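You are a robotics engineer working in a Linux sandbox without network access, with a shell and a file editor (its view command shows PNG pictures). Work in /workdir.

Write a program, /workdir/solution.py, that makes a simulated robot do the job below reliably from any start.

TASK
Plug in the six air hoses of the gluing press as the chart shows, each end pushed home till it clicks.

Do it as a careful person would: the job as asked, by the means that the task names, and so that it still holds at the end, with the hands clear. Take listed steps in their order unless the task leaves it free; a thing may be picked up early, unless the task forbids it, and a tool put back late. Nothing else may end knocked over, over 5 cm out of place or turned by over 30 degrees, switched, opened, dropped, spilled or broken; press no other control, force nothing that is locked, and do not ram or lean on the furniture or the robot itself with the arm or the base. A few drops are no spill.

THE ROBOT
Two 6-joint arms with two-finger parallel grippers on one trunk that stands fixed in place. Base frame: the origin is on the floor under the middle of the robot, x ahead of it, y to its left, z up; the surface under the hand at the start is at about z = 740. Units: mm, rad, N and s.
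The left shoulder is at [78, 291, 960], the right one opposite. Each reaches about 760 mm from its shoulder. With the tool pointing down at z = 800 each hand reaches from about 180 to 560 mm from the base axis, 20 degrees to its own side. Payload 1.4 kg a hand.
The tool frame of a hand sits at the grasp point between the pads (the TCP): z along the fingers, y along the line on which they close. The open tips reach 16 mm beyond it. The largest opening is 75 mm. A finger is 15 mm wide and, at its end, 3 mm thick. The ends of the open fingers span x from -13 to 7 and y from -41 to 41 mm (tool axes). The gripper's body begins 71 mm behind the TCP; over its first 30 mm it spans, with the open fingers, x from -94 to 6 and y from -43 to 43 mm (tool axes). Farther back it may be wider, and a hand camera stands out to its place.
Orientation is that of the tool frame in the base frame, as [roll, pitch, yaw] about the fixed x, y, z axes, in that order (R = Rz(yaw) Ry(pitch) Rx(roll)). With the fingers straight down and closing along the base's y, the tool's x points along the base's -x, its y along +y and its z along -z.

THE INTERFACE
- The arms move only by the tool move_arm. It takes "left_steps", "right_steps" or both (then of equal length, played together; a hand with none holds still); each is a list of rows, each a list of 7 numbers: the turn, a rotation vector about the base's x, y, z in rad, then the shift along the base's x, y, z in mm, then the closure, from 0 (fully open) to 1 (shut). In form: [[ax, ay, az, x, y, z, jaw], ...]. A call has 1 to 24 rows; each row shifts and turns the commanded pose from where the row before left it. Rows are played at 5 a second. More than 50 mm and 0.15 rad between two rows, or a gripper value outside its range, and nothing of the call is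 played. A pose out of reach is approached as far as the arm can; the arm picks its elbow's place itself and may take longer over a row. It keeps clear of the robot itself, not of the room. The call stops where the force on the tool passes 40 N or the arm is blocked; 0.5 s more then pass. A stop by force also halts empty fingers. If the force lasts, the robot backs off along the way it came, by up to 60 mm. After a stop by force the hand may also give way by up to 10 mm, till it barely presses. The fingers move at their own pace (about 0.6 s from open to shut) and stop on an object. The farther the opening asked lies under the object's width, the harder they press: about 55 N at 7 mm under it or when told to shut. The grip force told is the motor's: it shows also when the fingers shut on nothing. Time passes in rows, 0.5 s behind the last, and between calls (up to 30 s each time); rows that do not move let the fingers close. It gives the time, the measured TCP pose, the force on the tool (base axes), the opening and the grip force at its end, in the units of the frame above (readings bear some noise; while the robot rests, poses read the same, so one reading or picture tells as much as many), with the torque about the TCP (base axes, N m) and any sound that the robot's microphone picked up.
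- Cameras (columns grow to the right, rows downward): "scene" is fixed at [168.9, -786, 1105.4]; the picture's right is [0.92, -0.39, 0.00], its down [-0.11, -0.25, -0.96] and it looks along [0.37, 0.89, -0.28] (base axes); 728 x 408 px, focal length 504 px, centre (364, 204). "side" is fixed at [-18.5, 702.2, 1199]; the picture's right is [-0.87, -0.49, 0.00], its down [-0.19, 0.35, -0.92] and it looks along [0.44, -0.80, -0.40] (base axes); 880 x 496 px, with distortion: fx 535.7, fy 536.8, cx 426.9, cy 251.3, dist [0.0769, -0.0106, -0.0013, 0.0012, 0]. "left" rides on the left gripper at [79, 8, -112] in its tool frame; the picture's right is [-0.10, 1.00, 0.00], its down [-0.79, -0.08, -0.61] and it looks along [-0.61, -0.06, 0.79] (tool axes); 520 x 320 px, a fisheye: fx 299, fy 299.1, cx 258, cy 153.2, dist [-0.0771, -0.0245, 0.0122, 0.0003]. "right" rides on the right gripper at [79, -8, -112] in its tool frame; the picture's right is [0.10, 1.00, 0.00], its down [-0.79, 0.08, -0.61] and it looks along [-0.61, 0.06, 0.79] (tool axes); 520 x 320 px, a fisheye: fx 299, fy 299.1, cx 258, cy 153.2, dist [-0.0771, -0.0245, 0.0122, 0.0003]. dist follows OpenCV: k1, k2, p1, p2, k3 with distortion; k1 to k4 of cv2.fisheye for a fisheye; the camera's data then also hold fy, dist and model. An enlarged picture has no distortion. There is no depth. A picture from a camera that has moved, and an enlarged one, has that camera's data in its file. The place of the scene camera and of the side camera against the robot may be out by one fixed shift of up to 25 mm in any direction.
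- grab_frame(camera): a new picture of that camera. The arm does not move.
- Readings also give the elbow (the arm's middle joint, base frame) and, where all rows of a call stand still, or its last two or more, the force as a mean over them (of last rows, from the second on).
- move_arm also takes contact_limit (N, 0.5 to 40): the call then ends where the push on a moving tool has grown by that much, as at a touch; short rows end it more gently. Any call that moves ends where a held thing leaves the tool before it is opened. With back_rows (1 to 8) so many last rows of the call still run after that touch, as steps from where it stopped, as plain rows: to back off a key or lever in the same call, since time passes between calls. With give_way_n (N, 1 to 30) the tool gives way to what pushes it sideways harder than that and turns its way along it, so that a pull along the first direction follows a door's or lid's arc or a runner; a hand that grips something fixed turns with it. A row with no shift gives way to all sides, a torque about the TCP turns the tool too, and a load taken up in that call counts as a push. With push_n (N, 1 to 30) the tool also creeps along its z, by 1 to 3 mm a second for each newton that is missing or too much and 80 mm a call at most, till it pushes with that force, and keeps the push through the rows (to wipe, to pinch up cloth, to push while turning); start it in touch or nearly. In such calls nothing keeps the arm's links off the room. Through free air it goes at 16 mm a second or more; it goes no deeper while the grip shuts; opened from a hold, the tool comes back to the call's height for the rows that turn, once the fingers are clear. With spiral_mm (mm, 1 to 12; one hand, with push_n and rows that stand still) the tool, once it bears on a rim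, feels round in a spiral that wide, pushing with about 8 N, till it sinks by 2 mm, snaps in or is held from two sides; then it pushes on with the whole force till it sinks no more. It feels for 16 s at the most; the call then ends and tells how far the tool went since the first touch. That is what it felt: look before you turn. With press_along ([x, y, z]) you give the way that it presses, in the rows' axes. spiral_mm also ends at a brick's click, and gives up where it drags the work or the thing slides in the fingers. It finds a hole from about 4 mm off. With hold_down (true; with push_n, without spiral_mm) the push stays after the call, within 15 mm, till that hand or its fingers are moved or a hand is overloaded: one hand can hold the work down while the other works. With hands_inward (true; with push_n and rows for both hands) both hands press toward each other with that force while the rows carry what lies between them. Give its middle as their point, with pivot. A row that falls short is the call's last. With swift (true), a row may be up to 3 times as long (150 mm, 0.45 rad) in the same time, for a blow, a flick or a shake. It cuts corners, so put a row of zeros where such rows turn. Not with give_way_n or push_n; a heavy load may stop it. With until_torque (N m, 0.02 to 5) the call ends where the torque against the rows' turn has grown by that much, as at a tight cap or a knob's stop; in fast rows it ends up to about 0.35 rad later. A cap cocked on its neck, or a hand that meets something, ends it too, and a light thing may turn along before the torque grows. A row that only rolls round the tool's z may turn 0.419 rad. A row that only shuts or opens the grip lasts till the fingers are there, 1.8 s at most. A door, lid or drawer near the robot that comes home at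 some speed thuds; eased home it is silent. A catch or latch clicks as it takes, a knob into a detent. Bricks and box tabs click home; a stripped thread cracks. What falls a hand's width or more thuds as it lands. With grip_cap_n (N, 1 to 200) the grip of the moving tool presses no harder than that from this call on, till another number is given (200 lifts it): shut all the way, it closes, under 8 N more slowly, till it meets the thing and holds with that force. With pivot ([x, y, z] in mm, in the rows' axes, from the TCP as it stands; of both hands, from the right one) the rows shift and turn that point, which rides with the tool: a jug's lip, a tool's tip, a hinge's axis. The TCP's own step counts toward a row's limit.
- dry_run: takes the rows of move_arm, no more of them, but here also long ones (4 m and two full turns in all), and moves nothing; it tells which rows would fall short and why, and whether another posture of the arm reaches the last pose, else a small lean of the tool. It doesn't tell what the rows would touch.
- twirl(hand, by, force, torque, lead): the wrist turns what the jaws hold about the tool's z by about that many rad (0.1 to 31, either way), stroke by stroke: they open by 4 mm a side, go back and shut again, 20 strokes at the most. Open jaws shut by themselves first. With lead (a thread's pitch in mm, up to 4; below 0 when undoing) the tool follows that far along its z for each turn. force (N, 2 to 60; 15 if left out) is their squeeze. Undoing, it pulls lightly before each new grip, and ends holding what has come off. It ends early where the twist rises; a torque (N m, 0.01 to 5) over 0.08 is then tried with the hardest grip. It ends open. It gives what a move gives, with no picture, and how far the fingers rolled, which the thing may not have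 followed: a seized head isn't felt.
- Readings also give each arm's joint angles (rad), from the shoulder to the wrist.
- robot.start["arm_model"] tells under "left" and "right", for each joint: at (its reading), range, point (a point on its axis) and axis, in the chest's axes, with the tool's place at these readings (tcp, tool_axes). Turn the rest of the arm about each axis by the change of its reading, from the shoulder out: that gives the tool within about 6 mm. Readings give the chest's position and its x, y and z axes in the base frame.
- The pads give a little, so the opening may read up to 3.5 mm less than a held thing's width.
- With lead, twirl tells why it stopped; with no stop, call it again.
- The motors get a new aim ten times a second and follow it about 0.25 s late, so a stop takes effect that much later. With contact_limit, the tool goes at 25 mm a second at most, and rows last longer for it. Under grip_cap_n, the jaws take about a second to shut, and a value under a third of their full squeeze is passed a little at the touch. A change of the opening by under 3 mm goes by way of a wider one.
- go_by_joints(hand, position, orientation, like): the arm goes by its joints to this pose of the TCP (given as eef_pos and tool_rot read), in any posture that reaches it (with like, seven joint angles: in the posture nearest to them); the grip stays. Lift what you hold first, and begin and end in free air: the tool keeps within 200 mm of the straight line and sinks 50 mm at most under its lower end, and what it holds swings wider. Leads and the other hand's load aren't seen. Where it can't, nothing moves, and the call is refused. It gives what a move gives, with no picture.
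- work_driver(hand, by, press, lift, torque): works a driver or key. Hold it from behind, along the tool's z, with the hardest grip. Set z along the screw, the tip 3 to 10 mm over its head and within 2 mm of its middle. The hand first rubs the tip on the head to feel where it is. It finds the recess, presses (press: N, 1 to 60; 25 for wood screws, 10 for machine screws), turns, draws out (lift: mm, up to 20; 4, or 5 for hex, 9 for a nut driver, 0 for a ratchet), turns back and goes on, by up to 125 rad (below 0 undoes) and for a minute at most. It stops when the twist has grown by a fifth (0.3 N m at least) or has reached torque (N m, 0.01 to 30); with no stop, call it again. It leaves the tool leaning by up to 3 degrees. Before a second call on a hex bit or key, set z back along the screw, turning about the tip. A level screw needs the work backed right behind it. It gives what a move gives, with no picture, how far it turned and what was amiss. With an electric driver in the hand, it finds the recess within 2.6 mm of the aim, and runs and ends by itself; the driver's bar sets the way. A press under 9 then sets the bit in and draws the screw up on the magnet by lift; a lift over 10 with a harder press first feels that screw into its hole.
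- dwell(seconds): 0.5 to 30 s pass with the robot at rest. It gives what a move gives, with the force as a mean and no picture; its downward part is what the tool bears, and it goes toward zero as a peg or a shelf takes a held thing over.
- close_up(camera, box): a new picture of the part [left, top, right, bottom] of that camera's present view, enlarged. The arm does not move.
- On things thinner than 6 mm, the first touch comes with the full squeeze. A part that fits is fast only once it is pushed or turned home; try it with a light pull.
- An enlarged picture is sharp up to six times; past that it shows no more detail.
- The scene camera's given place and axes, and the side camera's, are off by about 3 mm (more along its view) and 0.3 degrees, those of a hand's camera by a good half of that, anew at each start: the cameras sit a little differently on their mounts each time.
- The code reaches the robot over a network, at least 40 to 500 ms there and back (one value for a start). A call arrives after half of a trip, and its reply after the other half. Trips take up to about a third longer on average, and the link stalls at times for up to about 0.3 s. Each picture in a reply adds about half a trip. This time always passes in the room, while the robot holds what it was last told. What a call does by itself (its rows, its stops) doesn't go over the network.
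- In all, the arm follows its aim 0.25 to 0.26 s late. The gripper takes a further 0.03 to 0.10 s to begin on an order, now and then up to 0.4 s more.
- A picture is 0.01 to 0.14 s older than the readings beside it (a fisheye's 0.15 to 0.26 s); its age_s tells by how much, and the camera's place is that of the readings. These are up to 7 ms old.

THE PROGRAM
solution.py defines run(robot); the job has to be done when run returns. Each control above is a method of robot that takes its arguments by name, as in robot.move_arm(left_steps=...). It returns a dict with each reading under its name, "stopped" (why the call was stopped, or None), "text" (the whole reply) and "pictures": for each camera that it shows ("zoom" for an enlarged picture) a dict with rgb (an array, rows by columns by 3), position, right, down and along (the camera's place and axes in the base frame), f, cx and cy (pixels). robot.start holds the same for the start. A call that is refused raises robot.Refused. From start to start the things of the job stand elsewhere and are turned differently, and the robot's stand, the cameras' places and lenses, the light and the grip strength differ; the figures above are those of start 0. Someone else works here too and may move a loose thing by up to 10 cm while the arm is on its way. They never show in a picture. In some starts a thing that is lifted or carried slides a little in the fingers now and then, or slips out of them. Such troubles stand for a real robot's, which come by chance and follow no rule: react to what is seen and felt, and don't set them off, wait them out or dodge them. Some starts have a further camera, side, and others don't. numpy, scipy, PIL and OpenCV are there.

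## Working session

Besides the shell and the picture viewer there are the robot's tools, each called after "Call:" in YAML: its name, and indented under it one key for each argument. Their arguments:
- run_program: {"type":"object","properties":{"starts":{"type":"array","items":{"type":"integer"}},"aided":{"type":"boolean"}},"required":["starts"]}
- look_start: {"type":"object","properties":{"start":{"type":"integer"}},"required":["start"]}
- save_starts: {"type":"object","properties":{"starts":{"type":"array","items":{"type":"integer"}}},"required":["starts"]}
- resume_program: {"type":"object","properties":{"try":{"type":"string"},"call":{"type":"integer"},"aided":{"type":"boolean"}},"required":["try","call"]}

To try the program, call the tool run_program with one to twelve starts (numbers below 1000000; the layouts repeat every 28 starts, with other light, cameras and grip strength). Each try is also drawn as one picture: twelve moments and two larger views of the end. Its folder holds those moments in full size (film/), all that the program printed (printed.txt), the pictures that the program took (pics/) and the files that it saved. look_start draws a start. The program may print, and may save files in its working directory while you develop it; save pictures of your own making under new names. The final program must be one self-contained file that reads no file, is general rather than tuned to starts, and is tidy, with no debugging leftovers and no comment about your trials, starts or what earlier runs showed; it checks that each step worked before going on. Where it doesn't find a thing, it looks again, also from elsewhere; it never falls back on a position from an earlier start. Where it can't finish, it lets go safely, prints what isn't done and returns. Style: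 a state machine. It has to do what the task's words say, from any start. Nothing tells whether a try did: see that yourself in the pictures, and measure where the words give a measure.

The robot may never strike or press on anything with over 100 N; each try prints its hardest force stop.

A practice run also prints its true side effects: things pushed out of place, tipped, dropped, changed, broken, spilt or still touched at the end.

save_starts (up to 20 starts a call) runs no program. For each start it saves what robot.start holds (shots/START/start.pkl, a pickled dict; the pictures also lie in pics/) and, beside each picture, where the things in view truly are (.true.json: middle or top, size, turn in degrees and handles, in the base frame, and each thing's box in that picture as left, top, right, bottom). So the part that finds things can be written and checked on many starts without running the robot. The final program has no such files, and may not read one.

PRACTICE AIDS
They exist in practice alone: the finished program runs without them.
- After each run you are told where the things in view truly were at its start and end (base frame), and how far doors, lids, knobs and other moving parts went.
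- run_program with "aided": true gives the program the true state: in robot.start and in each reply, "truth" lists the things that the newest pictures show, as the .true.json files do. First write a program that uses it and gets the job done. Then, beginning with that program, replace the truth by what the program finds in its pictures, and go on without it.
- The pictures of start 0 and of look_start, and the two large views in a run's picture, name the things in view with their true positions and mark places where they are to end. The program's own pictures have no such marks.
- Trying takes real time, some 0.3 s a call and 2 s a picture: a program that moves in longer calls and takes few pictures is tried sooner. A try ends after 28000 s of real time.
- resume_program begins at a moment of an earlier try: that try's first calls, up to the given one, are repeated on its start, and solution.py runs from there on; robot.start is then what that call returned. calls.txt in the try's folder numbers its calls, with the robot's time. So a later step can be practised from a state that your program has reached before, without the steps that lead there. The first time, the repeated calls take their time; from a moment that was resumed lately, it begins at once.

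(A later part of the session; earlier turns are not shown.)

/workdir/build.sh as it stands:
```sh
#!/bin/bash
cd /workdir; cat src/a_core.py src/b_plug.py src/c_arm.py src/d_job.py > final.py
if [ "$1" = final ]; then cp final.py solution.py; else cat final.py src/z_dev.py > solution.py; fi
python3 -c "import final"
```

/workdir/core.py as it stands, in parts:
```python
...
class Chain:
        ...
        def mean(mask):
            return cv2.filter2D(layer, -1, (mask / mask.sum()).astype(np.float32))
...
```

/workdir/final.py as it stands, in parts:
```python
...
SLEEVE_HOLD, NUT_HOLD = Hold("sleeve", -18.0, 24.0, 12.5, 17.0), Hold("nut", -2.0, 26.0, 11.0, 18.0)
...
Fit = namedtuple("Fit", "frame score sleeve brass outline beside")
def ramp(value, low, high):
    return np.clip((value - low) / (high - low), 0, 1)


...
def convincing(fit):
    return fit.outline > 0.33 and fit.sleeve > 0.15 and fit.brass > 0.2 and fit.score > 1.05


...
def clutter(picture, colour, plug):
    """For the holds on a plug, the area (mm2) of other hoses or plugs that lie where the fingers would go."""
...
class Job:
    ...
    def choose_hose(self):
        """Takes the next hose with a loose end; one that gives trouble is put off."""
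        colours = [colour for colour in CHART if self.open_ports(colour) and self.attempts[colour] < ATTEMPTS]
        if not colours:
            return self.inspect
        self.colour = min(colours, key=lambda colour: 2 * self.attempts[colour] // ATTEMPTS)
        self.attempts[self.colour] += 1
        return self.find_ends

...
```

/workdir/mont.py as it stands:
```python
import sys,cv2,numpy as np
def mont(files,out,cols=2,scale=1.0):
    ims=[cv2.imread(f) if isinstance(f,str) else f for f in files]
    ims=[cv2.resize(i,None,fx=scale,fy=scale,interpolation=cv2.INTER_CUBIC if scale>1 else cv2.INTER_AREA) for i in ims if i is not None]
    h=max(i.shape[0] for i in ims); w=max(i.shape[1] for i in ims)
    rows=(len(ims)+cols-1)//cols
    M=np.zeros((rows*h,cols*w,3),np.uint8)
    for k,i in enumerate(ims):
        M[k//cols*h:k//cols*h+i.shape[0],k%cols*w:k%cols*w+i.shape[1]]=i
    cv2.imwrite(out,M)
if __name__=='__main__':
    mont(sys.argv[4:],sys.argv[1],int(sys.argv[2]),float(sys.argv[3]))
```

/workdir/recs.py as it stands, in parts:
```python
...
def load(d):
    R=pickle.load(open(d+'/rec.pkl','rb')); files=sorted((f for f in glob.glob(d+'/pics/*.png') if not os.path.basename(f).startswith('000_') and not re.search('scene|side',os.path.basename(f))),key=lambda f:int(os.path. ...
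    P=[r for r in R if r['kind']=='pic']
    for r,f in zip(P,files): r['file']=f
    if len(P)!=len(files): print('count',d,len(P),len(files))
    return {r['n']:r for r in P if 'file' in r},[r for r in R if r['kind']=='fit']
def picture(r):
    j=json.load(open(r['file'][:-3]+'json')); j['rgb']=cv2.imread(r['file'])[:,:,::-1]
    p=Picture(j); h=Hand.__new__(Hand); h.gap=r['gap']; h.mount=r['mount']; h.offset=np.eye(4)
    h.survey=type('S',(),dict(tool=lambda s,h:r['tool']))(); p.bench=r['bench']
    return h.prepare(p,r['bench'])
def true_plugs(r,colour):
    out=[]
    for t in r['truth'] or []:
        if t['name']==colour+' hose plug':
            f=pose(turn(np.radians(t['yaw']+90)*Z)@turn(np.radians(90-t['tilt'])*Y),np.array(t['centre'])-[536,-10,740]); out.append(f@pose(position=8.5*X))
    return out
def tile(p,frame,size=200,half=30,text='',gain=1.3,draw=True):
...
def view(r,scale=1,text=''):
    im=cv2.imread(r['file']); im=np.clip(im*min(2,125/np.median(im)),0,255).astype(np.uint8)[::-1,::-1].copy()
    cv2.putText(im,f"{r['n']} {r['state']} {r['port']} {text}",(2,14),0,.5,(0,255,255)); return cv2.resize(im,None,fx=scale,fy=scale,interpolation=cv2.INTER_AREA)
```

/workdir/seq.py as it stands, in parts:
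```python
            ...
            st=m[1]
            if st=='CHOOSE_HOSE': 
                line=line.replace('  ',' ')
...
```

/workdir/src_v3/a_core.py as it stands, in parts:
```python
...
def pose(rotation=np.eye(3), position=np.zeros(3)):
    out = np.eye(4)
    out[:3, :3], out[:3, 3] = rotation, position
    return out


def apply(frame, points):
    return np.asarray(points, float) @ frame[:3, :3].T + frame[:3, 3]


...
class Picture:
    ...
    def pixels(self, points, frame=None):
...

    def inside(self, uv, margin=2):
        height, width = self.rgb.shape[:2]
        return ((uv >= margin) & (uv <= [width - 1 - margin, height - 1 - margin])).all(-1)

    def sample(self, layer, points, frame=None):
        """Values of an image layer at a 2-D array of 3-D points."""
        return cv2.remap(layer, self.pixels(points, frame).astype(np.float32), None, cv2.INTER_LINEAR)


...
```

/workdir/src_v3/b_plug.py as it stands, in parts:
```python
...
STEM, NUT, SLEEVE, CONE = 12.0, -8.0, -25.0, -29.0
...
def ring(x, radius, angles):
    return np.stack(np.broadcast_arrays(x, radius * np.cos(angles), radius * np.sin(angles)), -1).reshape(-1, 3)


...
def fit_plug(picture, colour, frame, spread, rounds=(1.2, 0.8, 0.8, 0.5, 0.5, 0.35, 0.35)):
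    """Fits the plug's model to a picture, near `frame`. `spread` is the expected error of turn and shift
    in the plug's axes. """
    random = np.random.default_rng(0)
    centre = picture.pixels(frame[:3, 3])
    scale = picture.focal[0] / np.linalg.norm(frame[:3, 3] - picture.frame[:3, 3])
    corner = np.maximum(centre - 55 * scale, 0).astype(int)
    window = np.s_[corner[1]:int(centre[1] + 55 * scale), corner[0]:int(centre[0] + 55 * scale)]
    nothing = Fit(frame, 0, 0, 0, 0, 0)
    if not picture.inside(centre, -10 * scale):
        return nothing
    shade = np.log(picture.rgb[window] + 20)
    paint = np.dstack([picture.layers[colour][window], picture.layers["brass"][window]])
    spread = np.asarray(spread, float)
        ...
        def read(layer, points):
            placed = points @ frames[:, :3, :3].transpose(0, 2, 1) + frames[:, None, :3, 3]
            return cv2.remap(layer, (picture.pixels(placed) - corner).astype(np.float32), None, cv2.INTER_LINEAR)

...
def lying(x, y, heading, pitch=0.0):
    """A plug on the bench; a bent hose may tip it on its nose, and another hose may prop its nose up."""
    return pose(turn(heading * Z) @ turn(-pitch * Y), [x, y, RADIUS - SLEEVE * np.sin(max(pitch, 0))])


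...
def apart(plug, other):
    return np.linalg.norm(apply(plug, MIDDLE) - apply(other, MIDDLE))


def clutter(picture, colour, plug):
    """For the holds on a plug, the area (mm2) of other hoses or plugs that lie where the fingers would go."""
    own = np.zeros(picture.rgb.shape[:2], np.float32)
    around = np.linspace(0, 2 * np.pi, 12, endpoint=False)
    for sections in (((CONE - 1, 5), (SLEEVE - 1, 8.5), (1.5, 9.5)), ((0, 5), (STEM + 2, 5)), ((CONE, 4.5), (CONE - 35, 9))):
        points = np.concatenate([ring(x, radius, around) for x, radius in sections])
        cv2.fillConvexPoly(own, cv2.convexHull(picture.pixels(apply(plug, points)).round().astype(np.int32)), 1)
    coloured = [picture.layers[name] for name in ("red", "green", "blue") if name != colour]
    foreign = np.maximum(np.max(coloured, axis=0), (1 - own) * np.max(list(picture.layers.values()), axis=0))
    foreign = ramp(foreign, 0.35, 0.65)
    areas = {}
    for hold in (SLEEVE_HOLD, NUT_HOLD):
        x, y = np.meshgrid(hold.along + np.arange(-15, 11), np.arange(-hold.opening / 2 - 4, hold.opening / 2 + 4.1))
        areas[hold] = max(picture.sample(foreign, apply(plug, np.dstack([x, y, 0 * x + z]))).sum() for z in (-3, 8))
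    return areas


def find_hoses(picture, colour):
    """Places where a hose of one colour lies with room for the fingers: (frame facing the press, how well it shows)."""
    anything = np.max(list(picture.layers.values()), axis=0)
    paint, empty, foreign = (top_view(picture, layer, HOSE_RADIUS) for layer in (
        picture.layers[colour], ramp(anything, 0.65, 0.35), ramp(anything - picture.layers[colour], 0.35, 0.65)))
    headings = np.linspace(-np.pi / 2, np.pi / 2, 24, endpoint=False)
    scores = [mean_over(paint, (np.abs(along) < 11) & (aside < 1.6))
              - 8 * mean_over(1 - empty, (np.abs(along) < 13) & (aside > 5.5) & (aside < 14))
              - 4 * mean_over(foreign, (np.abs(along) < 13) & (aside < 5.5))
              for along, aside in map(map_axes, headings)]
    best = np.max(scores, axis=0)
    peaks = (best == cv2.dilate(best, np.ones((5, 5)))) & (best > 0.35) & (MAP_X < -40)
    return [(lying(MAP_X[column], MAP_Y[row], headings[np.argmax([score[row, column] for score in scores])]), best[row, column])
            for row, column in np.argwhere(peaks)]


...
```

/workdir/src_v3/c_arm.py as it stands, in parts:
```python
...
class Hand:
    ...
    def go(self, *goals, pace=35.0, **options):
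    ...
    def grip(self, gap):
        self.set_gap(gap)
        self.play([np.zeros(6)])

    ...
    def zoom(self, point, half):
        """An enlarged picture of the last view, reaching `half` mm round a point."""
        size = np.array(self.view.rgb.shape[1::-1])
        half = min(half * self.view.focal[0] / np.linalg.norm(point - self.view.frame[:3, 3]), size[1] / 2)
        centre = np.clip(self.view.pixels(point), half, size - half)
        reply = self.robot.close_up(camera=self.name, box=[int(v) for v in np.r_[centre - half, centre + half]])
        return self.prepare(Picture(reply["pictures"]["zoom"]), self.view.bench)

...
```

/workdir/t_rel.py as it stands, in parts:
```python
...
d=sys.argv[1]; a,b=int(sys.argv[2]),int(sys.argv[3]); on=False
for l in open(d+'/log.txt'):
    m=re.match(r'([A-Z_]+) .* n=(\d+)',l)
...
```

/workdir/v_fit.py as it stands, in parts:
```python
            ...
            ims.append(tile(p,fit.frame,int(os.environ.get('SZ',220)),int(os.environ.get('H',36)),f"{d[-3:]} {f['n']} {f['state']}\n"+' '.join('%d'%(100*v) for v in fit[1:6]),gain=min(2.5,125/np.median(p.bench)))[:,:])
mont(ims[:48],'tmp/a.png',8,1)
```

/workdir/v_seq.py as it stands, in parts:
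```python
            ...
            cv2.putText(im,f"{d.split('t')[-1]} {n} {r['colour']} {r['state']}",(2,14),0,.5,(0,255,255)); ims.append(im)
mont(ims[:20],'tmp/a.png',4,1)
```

View /workdir/runs/016_start96/film.png

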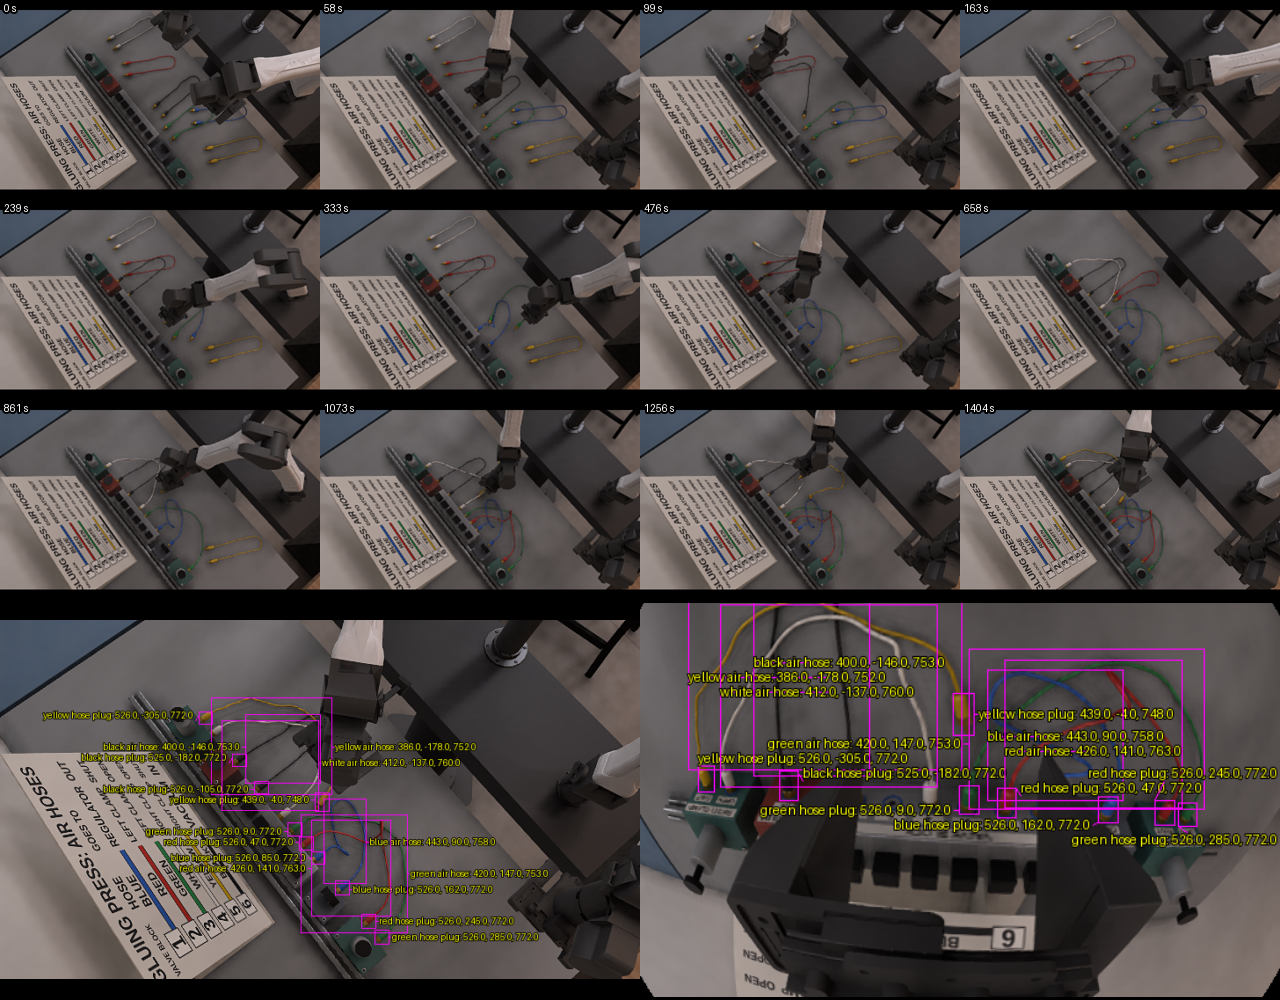

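```bash
cd /workdir && cat recs.py && cat > v_hov.py <<'E'
"Close views before a hose grip. usage: v_hov.py fail|ok|miss first dirs"
from recs import *
ims=[]
for d in sys.argv[3:]:
    P,F=load(d); L=open(d+'/log.txt').read()
    for m in re.finditer(r'^HOVER .* n=(\d+) hose (\S+) lean (\S+) flip (\S+) (\w+) \((\S+) (\S+) (\S+) h(\S+) p\S+\) (\w+)\n((?:  .*\n)*)(\w+).*\n((?:  .*\n)*)(\w+)',L,re.M):
        kind='fail' if m[12]!='PICK_UP' else 'miss' if m[14]=='CHOOSE_HOSE' else 'ok'
        if kind!=sys.argv[1]: continue
        n=int(m[1]); r=next((r for k,r in P.items() if k>n and not r['zoom']),None)
        p=picture(r); im=np.clip(p.rgb[...,::-1]*min(2,125/np.median(p.rgb)),0,255).astype(np.uint8)
        f=lying(float(m[6]),float(m[7]),np.radians(float(m[9])))@pose(position=float(m[2])*X)
        c=p.pixels(f[:3,3]-4.7*Z); S=3
        im=cv2.resize(im,None,fx=S,fy=S,interpolation=cv2.INTER_CUBIC)
        for dy in (-8,8): cv2.line(im,*[tuple((p.pixels(apply(f,[dx,dy,-4.7]))*S+1).astype(int)) for dx in(-10,10)],(255,0,255))
        im=cv2.getRectSubPix(im,(320,300),tuple(map(float,c*S)))[::-1,::-1].copy()
        cv2.putText(im,f"{d.split('start')[1]} {r['n']} {r['colour']} a{m[2]} l{m[3]} {m[10]} {m[5][0]}",(2,14),0,.5,(0,255,255)); ims.append(im)
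print(len(ims)); a=int(sys.argv[2]); mont(ims[a:a+16],'tmp/a.png',4,1)
E
python3 v_hov.py fail 0 runs/016_start*
```

```text
import pickle,glob,json,re,os,cv2,numpy as np,importlib,sys
from final import *
from mont import mont
np.set_printoptions(precision=1,suppress=True,linewidth=200)
def load(d):
    R=pickle.load(open(d+'/rec.pkl','rb')); files=sorted((f for f in glob.glob(d+'/pics/*.png') if not os.path.basename(f).startswith('000_') and not re.search('scene|side',os.path.basename(f))),key=lambda f:int(os.path.basename(f).split('_')[0]))
    P=[r for r in R if r['kind']=='pic']
    for r,f in zip(P,files): r['file']=f
    if len(P)!=len(files): print('count',d,len(P),len(files))
    return {r['n']:r for r in P if 'file' in r},[r for r in R if r['kind']=='fit']
def picture(r):
    j=json.load(open(r['file'][:-3]+'json')); j['rgb']=cv2.imread(r['file'])[:,:,::-1]
    p=Picture(j); h=Hand.__new__(Hand); h.gap=r['gap']; h.mount=r['mount']; h.offset=np.eye(4)
    h.survey=type('S',(),dict(tool=lambda s,h:r['tool']))(); p.bench=r['bench']
    return h.prepare(p,r['bench'])
def true_plugs(r,colour):
    out=[]
    for t in r['truth'] or []:
        if t['name']==colour+' hose plug':
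            f=pose(turn(np.radians(t['yaw']+90)*Z)@turn(np.radians(90-t['tilt'])*Y),np.array(t['centre'])-[536,-10,740]); out.append(f@pose(position=8.5*X))
    return out
def tile(p,frame,size=200,half=30,text='',gain=1.3,draw=True):
    c=p.pixels(apply(frame,MIDDLE)); sc=p.focal[0]/np.linalg.norm(frame[:3,3]-p.frame[:3,3]); k=size/(2*half*sc)
    M=np.float32([[k,0,size/2-k*c[0]],[0,k,size/2-k*c[1]]])
    src=np.clip(p.rgb[:,:,::-1]*gain,0,255).astype(np.uint8)
    if k<.7: src=cv2.GaussianBlur(src,None,.4/k)
    im=cv2.warpAffine(src,M,(size,size),flags=cv2.INTER_CUBIC)
    if draw:
        for u in (p.pixels(apply(frame,plug_outline(frame,p.frame[:3,3])[0]))-c)*k+size/2: cv2.circle(im,(int(u[0]*16),int(u[1]*16)),10,(255,0,255),-1,cv2.LINE_AA,4)
    for i,t in enumerate(text.split('\n')): cv2.putText(im,t,(2,11+12*i),0,0.38,(0,255,255))
    return im
def view(r,scale=1,text=''):
    im=cv2.imread(r['file']); im=np.clip(im*min(2,125/np.median(im)),0,255).astype(np.uint8)[::-1,::-1].copy()
    cv2.putText(im,f"{r['n']} {r['state']} {r['port']} {text}",(2,14),0,.5,(0,255,255)); return cv2.resize(im,None,fx=scale,fy=scale,interpolation=cv2.INTER_AREA)
17
```

View /workdir/tmp/a.png

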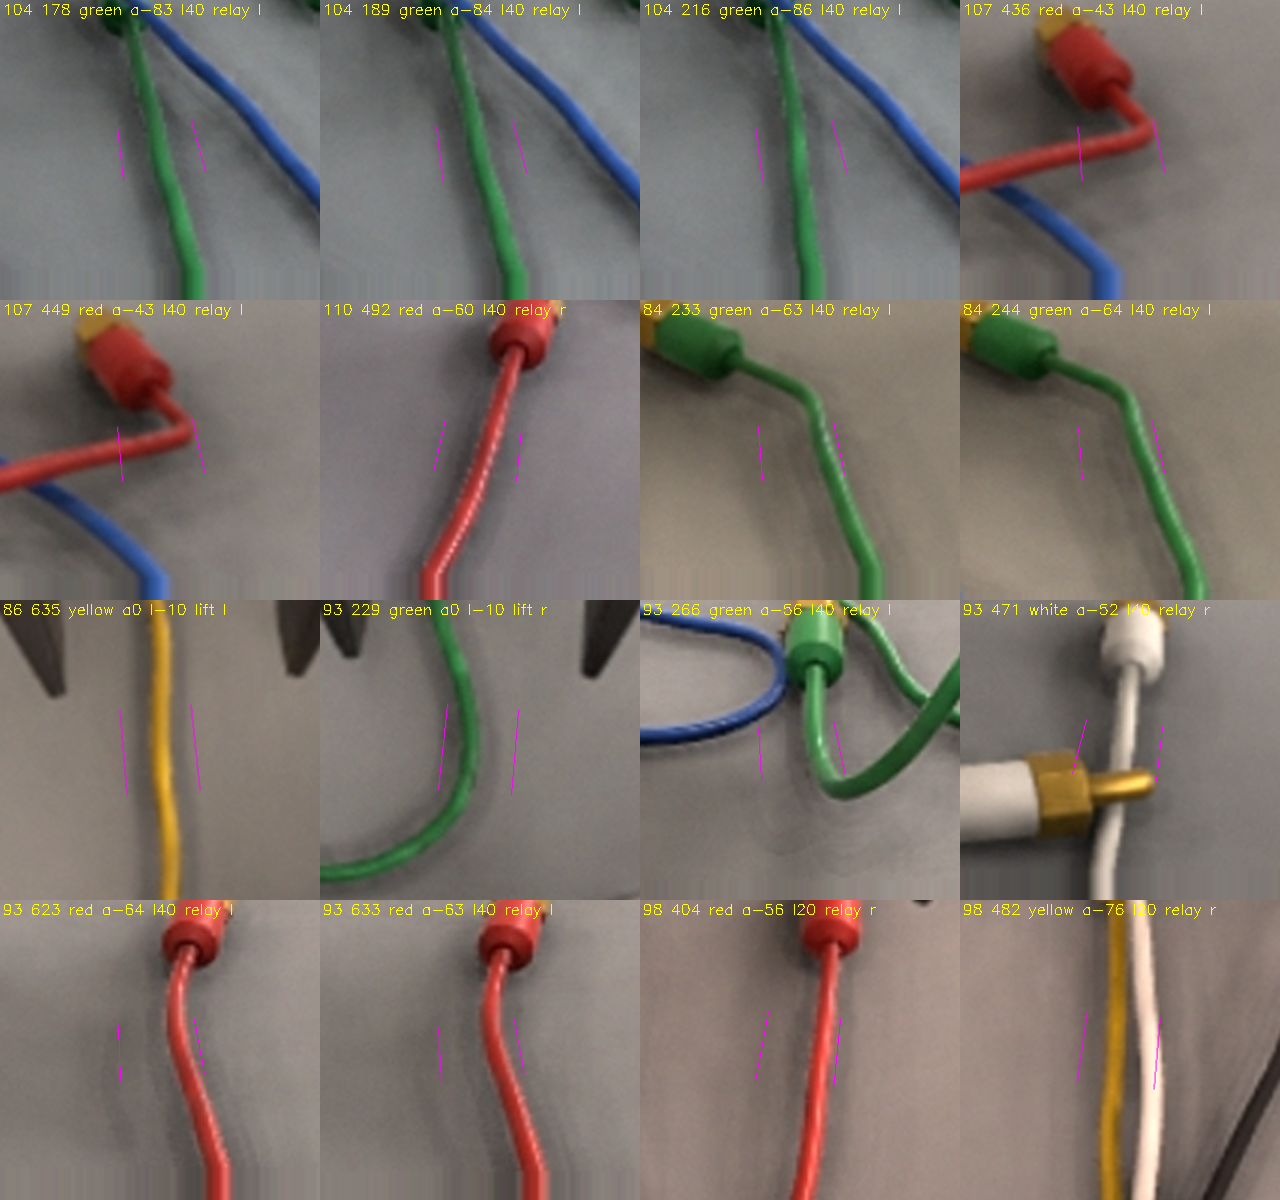

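```bash
cd /workdir && cat > v_clut.py <<'E'
"Zooms of examined plugs with the clutter that counts. usage: v_clut.py lo hi first dirs"
from recs import *
import final
T=[]
for d in sys.argv[4:]:
    P,F=load(d); best={}
    for f in F:
        if f['state']=='find_ends' and P[f['n']]['zoom'] and (f['n'] not in best or f['fit'][1]>best[f['n']]['fit'][1]): best[f['n']]=f
    for n,f in best.items():
        if convincing(Fit(*f['fit'])): T.append((d,P[n],f))
out=[]
for d,r,f in T:
    p=picture(r); c=final.clutter(p,f['colour'],f['fit'][0]); out.append((c[SLEEVE_HOLD],c[NUT_HOLD],d,r,f))
print(len(out),np.histogram([o[0] for o in out],[0,1,5,10,18,30,45,60,90,150,1000])[0])
sel=sorted((o for o in out if float(sys.argv[1])<=o[0]<float(sys.argv[2])),key=lambda o:o[0]); a=int(sys.argv[3]); print(len(sel)); ims=[]
for s,nn,d,r,f in sel[a:][::max(1,len(sel[a:])//30)][:30]:
    p=picture(r); fr=f['fit'][0]
    k=ramp(p.layers['black'],.35,.65)[...,None]*.6; w=ramp(p.layers['white'],.35,.65)[...,None]*.6
    p.rgb=p.rgb*(1-k)+k*np.array([160,0,160]); p.rgb=p.rgb*(1-w)+w*np.array([0,200,200])
    im=tile(p,fr,212,36,'',min(2,125/np.median(p.rgb)),False)[::-1,::-1].copy(); cv2.putText(im,f"{d.split('start')[1]} {r['n']} s{s:.0f} n{nn:.0f}",(2,12),0,.45,(0,255,255)); ims.append(im)
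mont(ims,'tmp/a.png',6,1)
E
time python3 v_clut.py 12 120 0 runs/016_start*
```

```text
467 [122  55  40  34  40  33  17  33  45  48]
172
real	0m8.986s
user	0m8.168s
sys	0m0.362s
```

View /workdir/tmp/a.png

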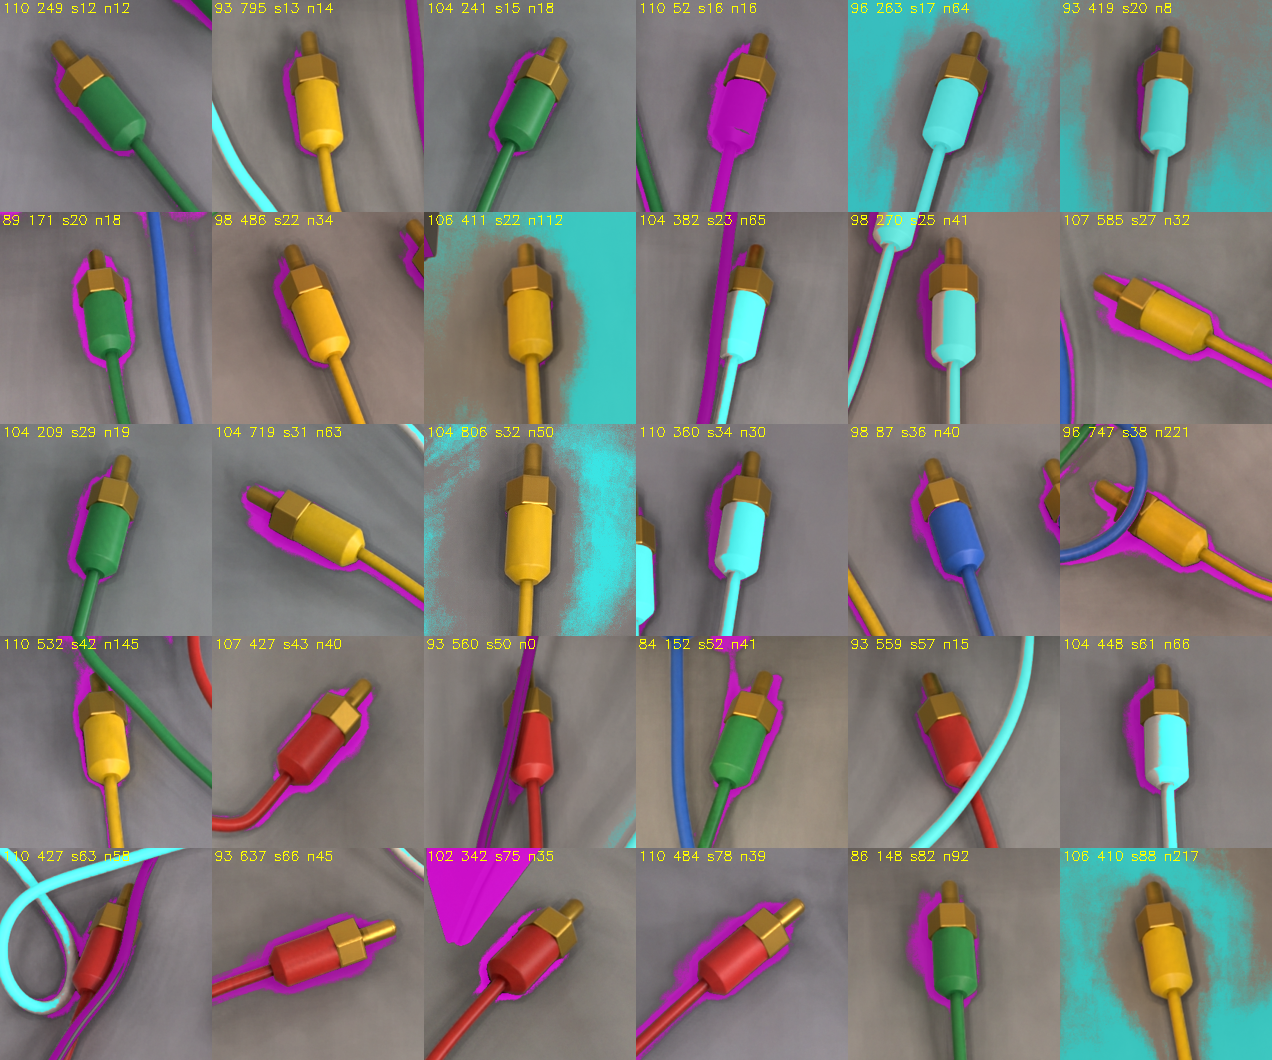

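```bash
cd /workdir && python3 - <<'E'
s=open('src/b_plug.py').read()
a=s.index('def clutter('); b=s.index('def find_hoses(')
s=s[:a]+'''def clutter(picture, colour, plug):
    """For the holds on a plug, the area (mm2) of other hoses or plugs that lie where the fingers would go.
    Black and white count only beside a sharp edge, as shadows and patches of light have none."""
    scale = picture.scale_at(plug[:3, 3])
    own = np.zeros(picture.rgb.shape[:2], np.float32)
    around = np.linspace(0, 2 * np.pi, 12, endpoint=False)
    for sections in (((CONE - 1, 5), (SLEEVE - 1, 8.5), (1.5, 9.5)), ((0, 5), (STEM + 2, 5)), ((CONE, 4.5), (CONE - 35, 9))):
        points = np.concatenate([ring(x, radius, around) for x, radius in sections])
        cv2.fillConvexPoly(own, cv2.convexHull(picture.pixels(apply(plug, points)).round().astype(np.int32)), 1)

    def square(size):
        return np.ones((int(size * scale) | 1,) * 2)

    beside = (1 - own) * cv2.erode(picture.free, square(6))
    shade = cv2.GaussianBlur(np.log(picture.rgb.mean(2) + 10), None, 0.3 * scale)
    sharp = beside * ramp(np.hypot(*np.gradient(shade)) * scale, 0.2, 0.3)
    layers = picture.layers
    foreign = np.max([layers[name] for name in ("red", "green", "blue") if name != colour]
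                     + [beside * layers[name] for name in ("red", "green", "blue", "yellow")]
                     + [beside * cv2.dilate(sharp, square(5)) * layers[name] for name in ("black", "white")], axis=0)
    foreign = ramp(foreign, 0.35, 0.65)
    areas = {}
    for hold in (SLEEVE_HOLD, NUT_HOLD):
        x, y = np.meshgrid(hold.along + np.arange(-12, 9), np.arange(-hold.opening / 2 - 2, hold.opening / 2 + 2.1))
        areas[hold] = max(picture.sample(foreign, apply(plug, np.dstack([x, y, 0 * x + z]))).sum() for z in (-3, 8))
    return areas


'''+s[b:]
s=s.replace("scale = picture.focal[0] / np.linalg.norm(frame[:3, 3] - picture.frame[:3, 3])","scale = picture.scale_at(frame[:3, 3])")
open('src/b_plug.py','w').write(s)
s=open('src/a_core.py').read()
s=s.replace('''    def inside(self, uv''','''    def scale_at(self, point):
        """Pixels per millimetre."""
        return self.focal[0] / np.linalg.norm(point - self.frame[:3, 3])

    def inside(self, uv''')
open('src/a_core.py','w').write(s)
s=open('src/c_arm.py').read()
s=s.replace("half = min(half * self.view.focal[0] / np.linalg.norm(point - self.view.frame[:3, 3]), size[1] / 2)","half = min(half * self.view.scale_at(point), size[1] / 2)")
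open('src/c_arm.py','w').write(s)
s=open('v_clut.py').read()
s=s.replace("    k=ramp(p.layers","    if 0: k=ramp(p.layers").replace("    p.rgb=p.rgb*(1-k)","    if 0: p.rgb=p.rgb*(1-k)")
s=s.replace("[::max(1,len(sel[a:])//30)][:30]","[::max(1,len(sel[a:])//48)][:48]").replace("212,36","160,32").replace("'tmp/a.png',6","'tmp/a.png',8")
open('v_clut.py','w').write(s)
E
./build.sh; python3 v_clut.py 3 70 0 runs/016_start*
```

```text
467 [248  50  34  29  18  16   8  27  28   9]
127
```

View /workdir/tmp/a.png

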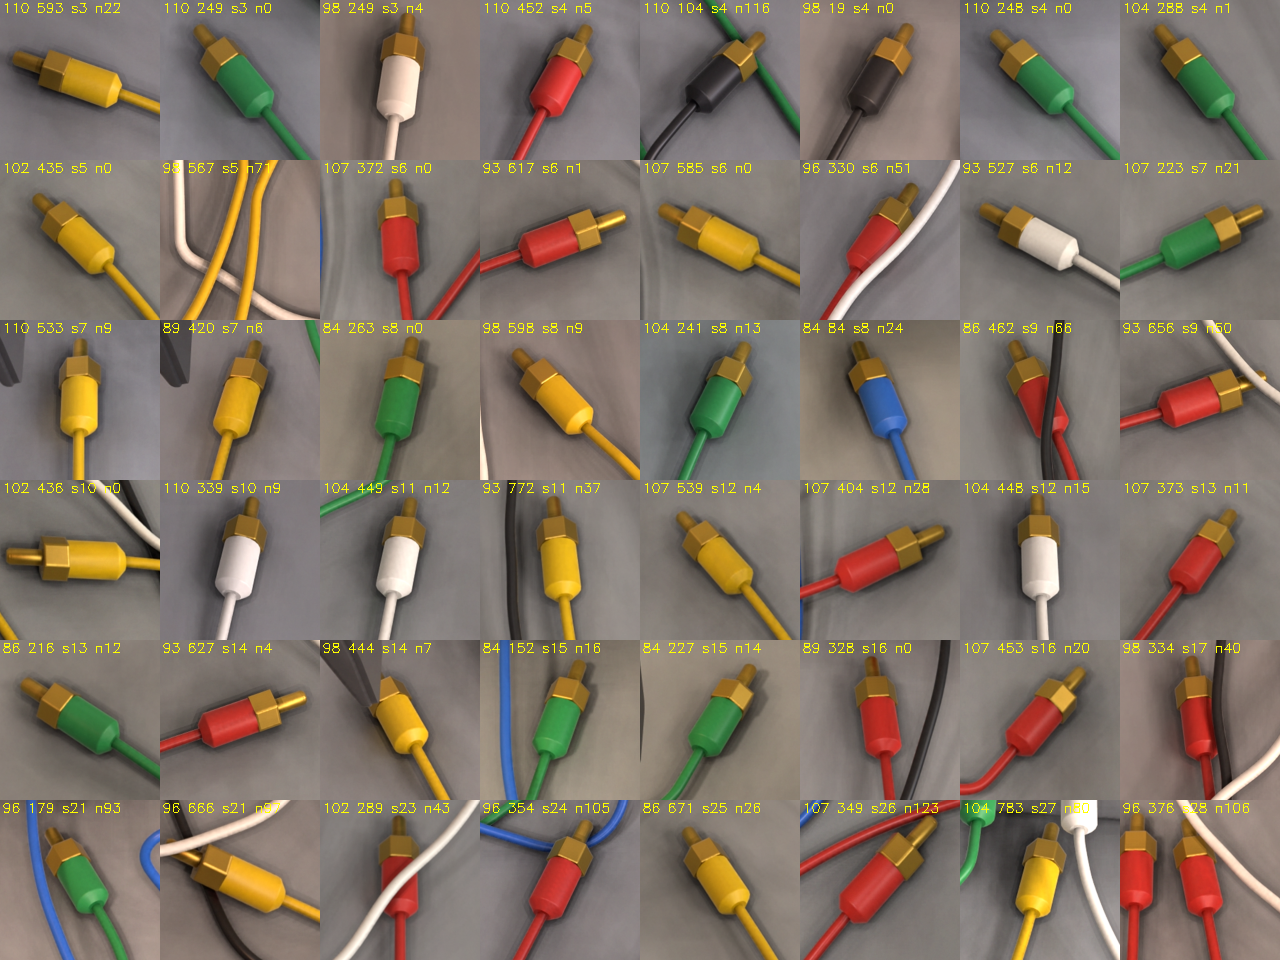

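```bash
cd /workdir && python3 - <<'E'
s=open('src/b_plug.py').read()
a=s.index('def clutter('); b=s.index('def find_hoses(')
s=s[:a]+'''def clutter(picture, colour, plug):
    """For the holds on a plug, the area (mm2) of other hoses or plugs that lie where the fingers would go.
    Beside the plug, black and white count only at a sharp edge, as shadows and patches of light have none."""
    scale, layers = picture.scale_at(plug[:3, 3]), picture.layers

    def covered(*parts):
        mask = np.zeros_like(picture.free)
        for sections in parts:
            points = np.concatenate([ring(x, radius, np.arange(12) * np.pi / 6) for x, radius in sections])
            cv2.fillConvexPoly(mask, cv2.convexHull(picture.pixels(apply(plug, points)).round().astype(np.int32)), 1)
        return mask

    def grown(mask, by):
        return cv2.dilate(mask, cv2.getStructuringElement(cv2.MORPH_ELLIPSE, (int(2 * by * scale) | 1,) * 2))

    body = covered(((CONE + 1, 3), (SLEEVE, 6), (-1, 6)))
    own = covered(((CONE - 1, 5), (SLEEVE - 1, 8.5), (1.5, 9.5)), ((0, 5), (STEM + 2, 5)), ((CONE, 4.5), (CONE - 35, 9)))
    shade = cv2.GaussianBlur(np.log(picture.rgb.mean(2) + 10), None, 0.3 * scale)
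    sharp = grown((1 - grown(own, 1.3)) * ramp(np.hypot(*np.gradient(shade)) * scale, 0.2, 0.3), 4)
    foreign = 0
    for name, layer in layers.items():
        counts = (1 - own) * (sharp if name in ("black", "white") else 1)
        foreign = np.maximum(foreign, layer * (counts if name in (colour, "yellow", "brass") else counts + body))
    foreign = ramp(foreign, 0.35, 0.65) * (1 - grown(1 - picture.free, 3))
    areas = {}
    for hold in (SLEEVE_HOLD, NUT_HOLD):
        x, y = np.meshgrid(hold.along + np.arange(-12, 9), np.arange(-hold.opening / 2 - 2, hold.opening / 2 + 2.1))
        areas[hold] = max(picture.sample(foreign, apply(plug, np.dstack([x, y, 0 * x + z]))).sum() for z in (-3, 8))
    return areas


'''+s[b:]
open('src/b_plug.py','w').write(s)
E
./build.sh; time python3 v_clut.py 5 80 0 runs/016_start*
```

```text
467 [314  29  12  10  14  14  13  24  29   8]
82
real	0m45.926s
user	0m44.986s
sys	0m0.728s
```

View /workdir/tmp/a.png

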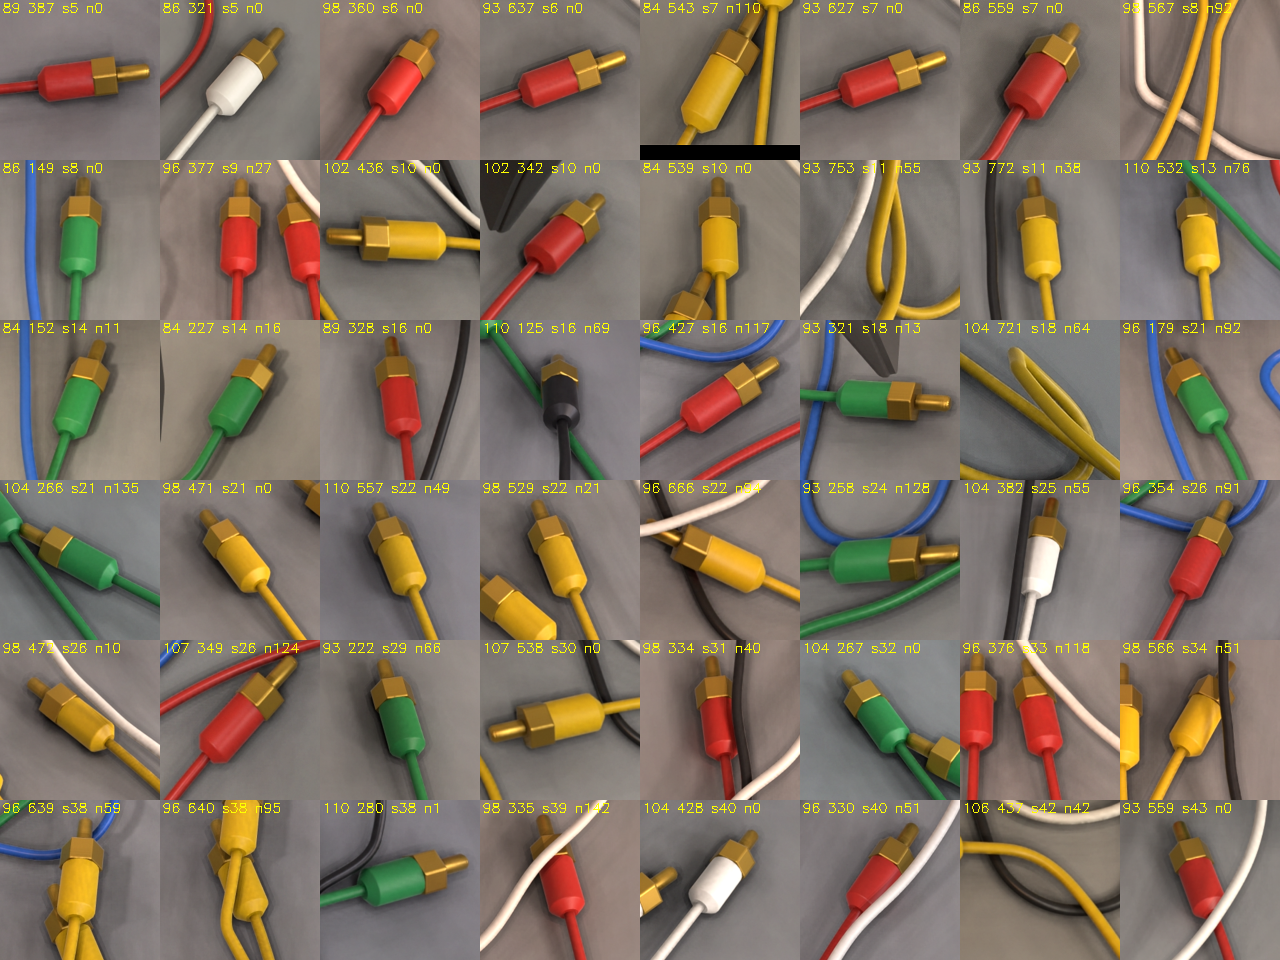

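```bash
cd /workdir && cat > t_false.py <<'E'
from recs import *
T=[]
for d in sys.argv[1:]:
    P,F=load(d); best={}
    for f in F:
        if f['state']=='find_ends' and P[f['n']]['zoom'] and (f['n'] not in best or f['fit'][1]>best[f['n']]['fit'][1]): best[f['n']]=f
    for n,f in best.items():
        fit=Fit(*f['fit']); tp=true_plugs(P[n],f['colour'])
        if f['colour']=='white': continue
        e=min([apart(fit.frame,t) for t in tp] or [999])
        T.append((f['colour'],d[-3:],n,e,convincing(fit),np.array(fit[1:])))
for c in ('yellow','black','red','green','blue'):
    A=np.array([t[5] for t in T if t[0]==c and t[3]<10]); print(c,len(A),'true pct 2,10,50'); print((np.percentile(A,[2,10,50],axis=0)*100).round())
    for t in T:
        if t[0]==c and (t[3]>=10 and t[4] or t[3]<10 and (not t[4] or t[5][0]<1.35)): print('  ',t[1],t[2],round(t[3]),t[4],(t[5]*100).round())
E
python3 t_false.py runs/016_start*
```

```text
yellow 91 true pct 2,10,50
[[145.  80.  56.  40.   2.]
 [166.  86.  75.  44.   3.]
 [177.  89.  81.  48.   5.]]
   104 720 10 True [177.  88.  78.  48.   4.]
   104 721 94 True [122.  74.  59.  33.  22.]
   104 763 10 True [182.  91.  88.  47.   4.]
   104 764 10 True [187.  90.  88.  51.   7.]
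   104 784 10 True [182.  91.  88.  47.   3.]
   106 437 43 True [112.  33.  42.  40.   9.]
   107 561 12 True [179.  89.  80.  48.   4.]
   107 562 10 True [181.  92.  85.  48.   5.]
   107 585 11 True [172.  88.  79.  45.   5.]
   107 586 10 True [181.  89.  81.  49.   2.]
   t84 516 10 True [176.  90.  88.  45.   5.]
   t84 517 10 True [174.  88.  75.  48.   4.]
   t84 575 95 True [108.  34.  34.  40.   9.]
   t86 670 11 True [177.  88.  87.  46.   5.]
   t86 671 10 True [178.  89.  80.  48.   7.]
   t86 672 60 True [106.  34.  44.  36.   9.]
   t86 705 11 True [180.  87.  78.  49.   3.]
   t89 448 16 True [170.  85.  96.  46.  23.]
   t89 541 12 True [177.  91.  79.  48.   6.]
   t89 564 11 True [174.  88.  74.  48.   7.]
   t89 599 11 True [176.  87.  75.  49.   5.]
   t93 715 11 True [187.  91.  80.  52.   2.]
   t93 716 50 True [107.  44.  42.  36.  16.]
   t93 753 73 True [114.  58.  62.  34.  23.]
   t96 569 10 True [174.  86.  80.  48.   8.]
   t96 595 10 True [180.  88.  80.  49.   4.]
   t96 616 11 True [177.  88.  79.  48.   4.]
   t96 617 10 True [181.  87.  75.  51.   3.]
   t96 639 18 True [175.  97.  93.  46.  25.]
   t96 667 24 True [144.  90.  79.  34.  16.]
   t96 692 22 True [141.  75.  82.  35.  16.]
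   t98 512 9 True [124.  84.  57.  37.  35.]
   t98 513 69 True [121.  57.  61.  38.  28.]
   t98 531 74 True [113.  54.  61.  35.  30.]
   t98 566 11 True [161.  91.  46.  49.   7.]
   t98 567 68 True [113.  64.  47.  37.  29.]
   t98 598 11 True [181.  87.  79.  50.   4.]
black 39 true pct 2,10,50
[[139.  69.  67.  36.   5.]
 [151.  73.  77.  40.   9.]
 [162.  84.  86.  42.  13.]]
   104 56 59 True [114.  21.  48.  49.  36.]
   110 125 7 True [129.  74.  49.  37.  11.]
   t93 50 75 True [109.  43.  63.  36.  28.]
red 54 true pct 2,10,50
[[144.  61.  56.  40.   2.]
 [156.  67.  63.  42.   2.]
 [170.  87.  79.  46.   4.]]
   102 313 11 True [171.  91.  81.  44.   5.]
   102 314 11 True [170.  87.  74.  46.   5.]
   102 342 10 True [167.  88.  76.  44.   6.]
   102 374 12 True [171.  89.  84.  44.   4.]
   107 323 10 True [170.  86.  75.  46.   5.]
   107 324 10 True [180.  86.  73.  51.   4.]
   107 348 13 True [164.  87.  79.  41.   5.]
   107 404 11 True [171.  89.  82.  44.   3.]
   107 427 10 True [170.  88.  90.  43.   7.]
   107 440 11 True [170.  87.  90.  42.   7.]
   107 453 13 True [169.  85.  89.  42.   5.]
   107 475 10 True [168.  91.  87.  41.   5.]
   110 427 1 True [134.  57.  56.  40.   3.]
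   t86 486 12 True [169.  86.  81.  44.   4.]
   t86 487 11 True [166.  87.  79.  44.  11.]
   t86 535 14 True [161.  86.  77.  41.   4.]
   t86 559 12 True [176.  89.  92.  45.   7.]
   t89 328 11 True [173.  88.  88.  44.   5.]
   t89 329 11 True [154.  72.  74.  42.   5.]
   t89 353 10 True [169.  87.  77.  45.   5.]
   t89 354 11 True [169.  88.  77.  44.   3.]
   t89 387 12 True [167.  89.  81.  42.   4.]
   t91 348 12 True [174.  90.  88.  43.   3.]
   t91 349 11 True [167.  88.  73.  44.   5.]
   t91 385 12 True [169.  87.  78.  44.   3.]
   t93 584 12 True [178.  86.  78.  49.   3.]
   t93 585 11 True [174.  88.  76.  47.   5.]
   t93 617 12 True [182.  90.  83.  49.   3.]
   t93 627 11 True [182.  90.  82.  49.   3.]
   t93 637 12 True [182.  90.  82.  49.   4.]
   t93 656 13 True [167.  86.  71.  45.   4.]
   t96 428 11 True [172.  86.  77.  46.   3.]
   t96 451 11 True [149.  87.  57.  41.   8.]
   t96 474 10 True [176.  87.  88.  46.   5.]
   t98 359 13 True [176.  90.  87.  44.   3.]
   t98 360 10 True [174.  88.  73.  48.   6.]
   t98 394 11 True [177.  88.  80.  47.   3.]
   t98 408 12 True [181.  90.  80.  49.   3.]
green 72 true pct 2,10,50
[[153.  74.  74.  38.   2.]
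 [157.  78.  76.  40.   3.]
 [165.  82.  82.  43.   4.]]
   104 266 10 True [159.  81.  84.  44.  24.]
   104 267 11 True [164.  78.  79.  46.  11.]
   104 288 11 True [164.  80.  79.  44.   4.]
   104 289 11 True [168.  81.  90.  43.   5.]
   104 322 13 True [171.  86.  80.  45.   3.]
   104 345 11 True [168.  82.  76.  45.   4.]
   107 223 13 True [162.  86.  92.  38.   4.]
   t84 171 11 True [164.  85.  90.  39.   5.]
   t84 172 11 True [157.  81.  81.  39.   3.]
   t84 196 13 True [163.  80.  94.  42.  15.]
   t84 197 11 True [159.  81.  75.  42.   5.]
   t84 227 11 True [169.  83.  89.  43.   5.]
   t84 237 11 True [161.  83.  82.  40.   5.]
   t84 248 11 True [161.  82.  81.  41.   4.]
   t84 263 10 True [159.  88.  83.  38.   6.]
   t84 284 10 True [158.  83.  84.  38.   4.]
   t93 259 12 True [164.  83.  79.  42.   3.]
   t93 290 12 True [165.  81.  80.  43.   4.]
   t93 291 10 True [168.  80.  87.  43.   4.]
   t93 321 14 True [165.  84.  82.  42.   2.]
   t93 343 11 True [165.  84.  77.  43.   5.]
blue 46 true pct 2,10,50
[[162.  77.  70.  44.   2.]
 [168.  78.  75.  45.   3.]
 [172.  81.  81.  47.   4.]]
   t84 118 50 True [118.  33.  76.  37.  21.]
   t96 113 7 True [131.  72.  51.  35.   1.]
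```

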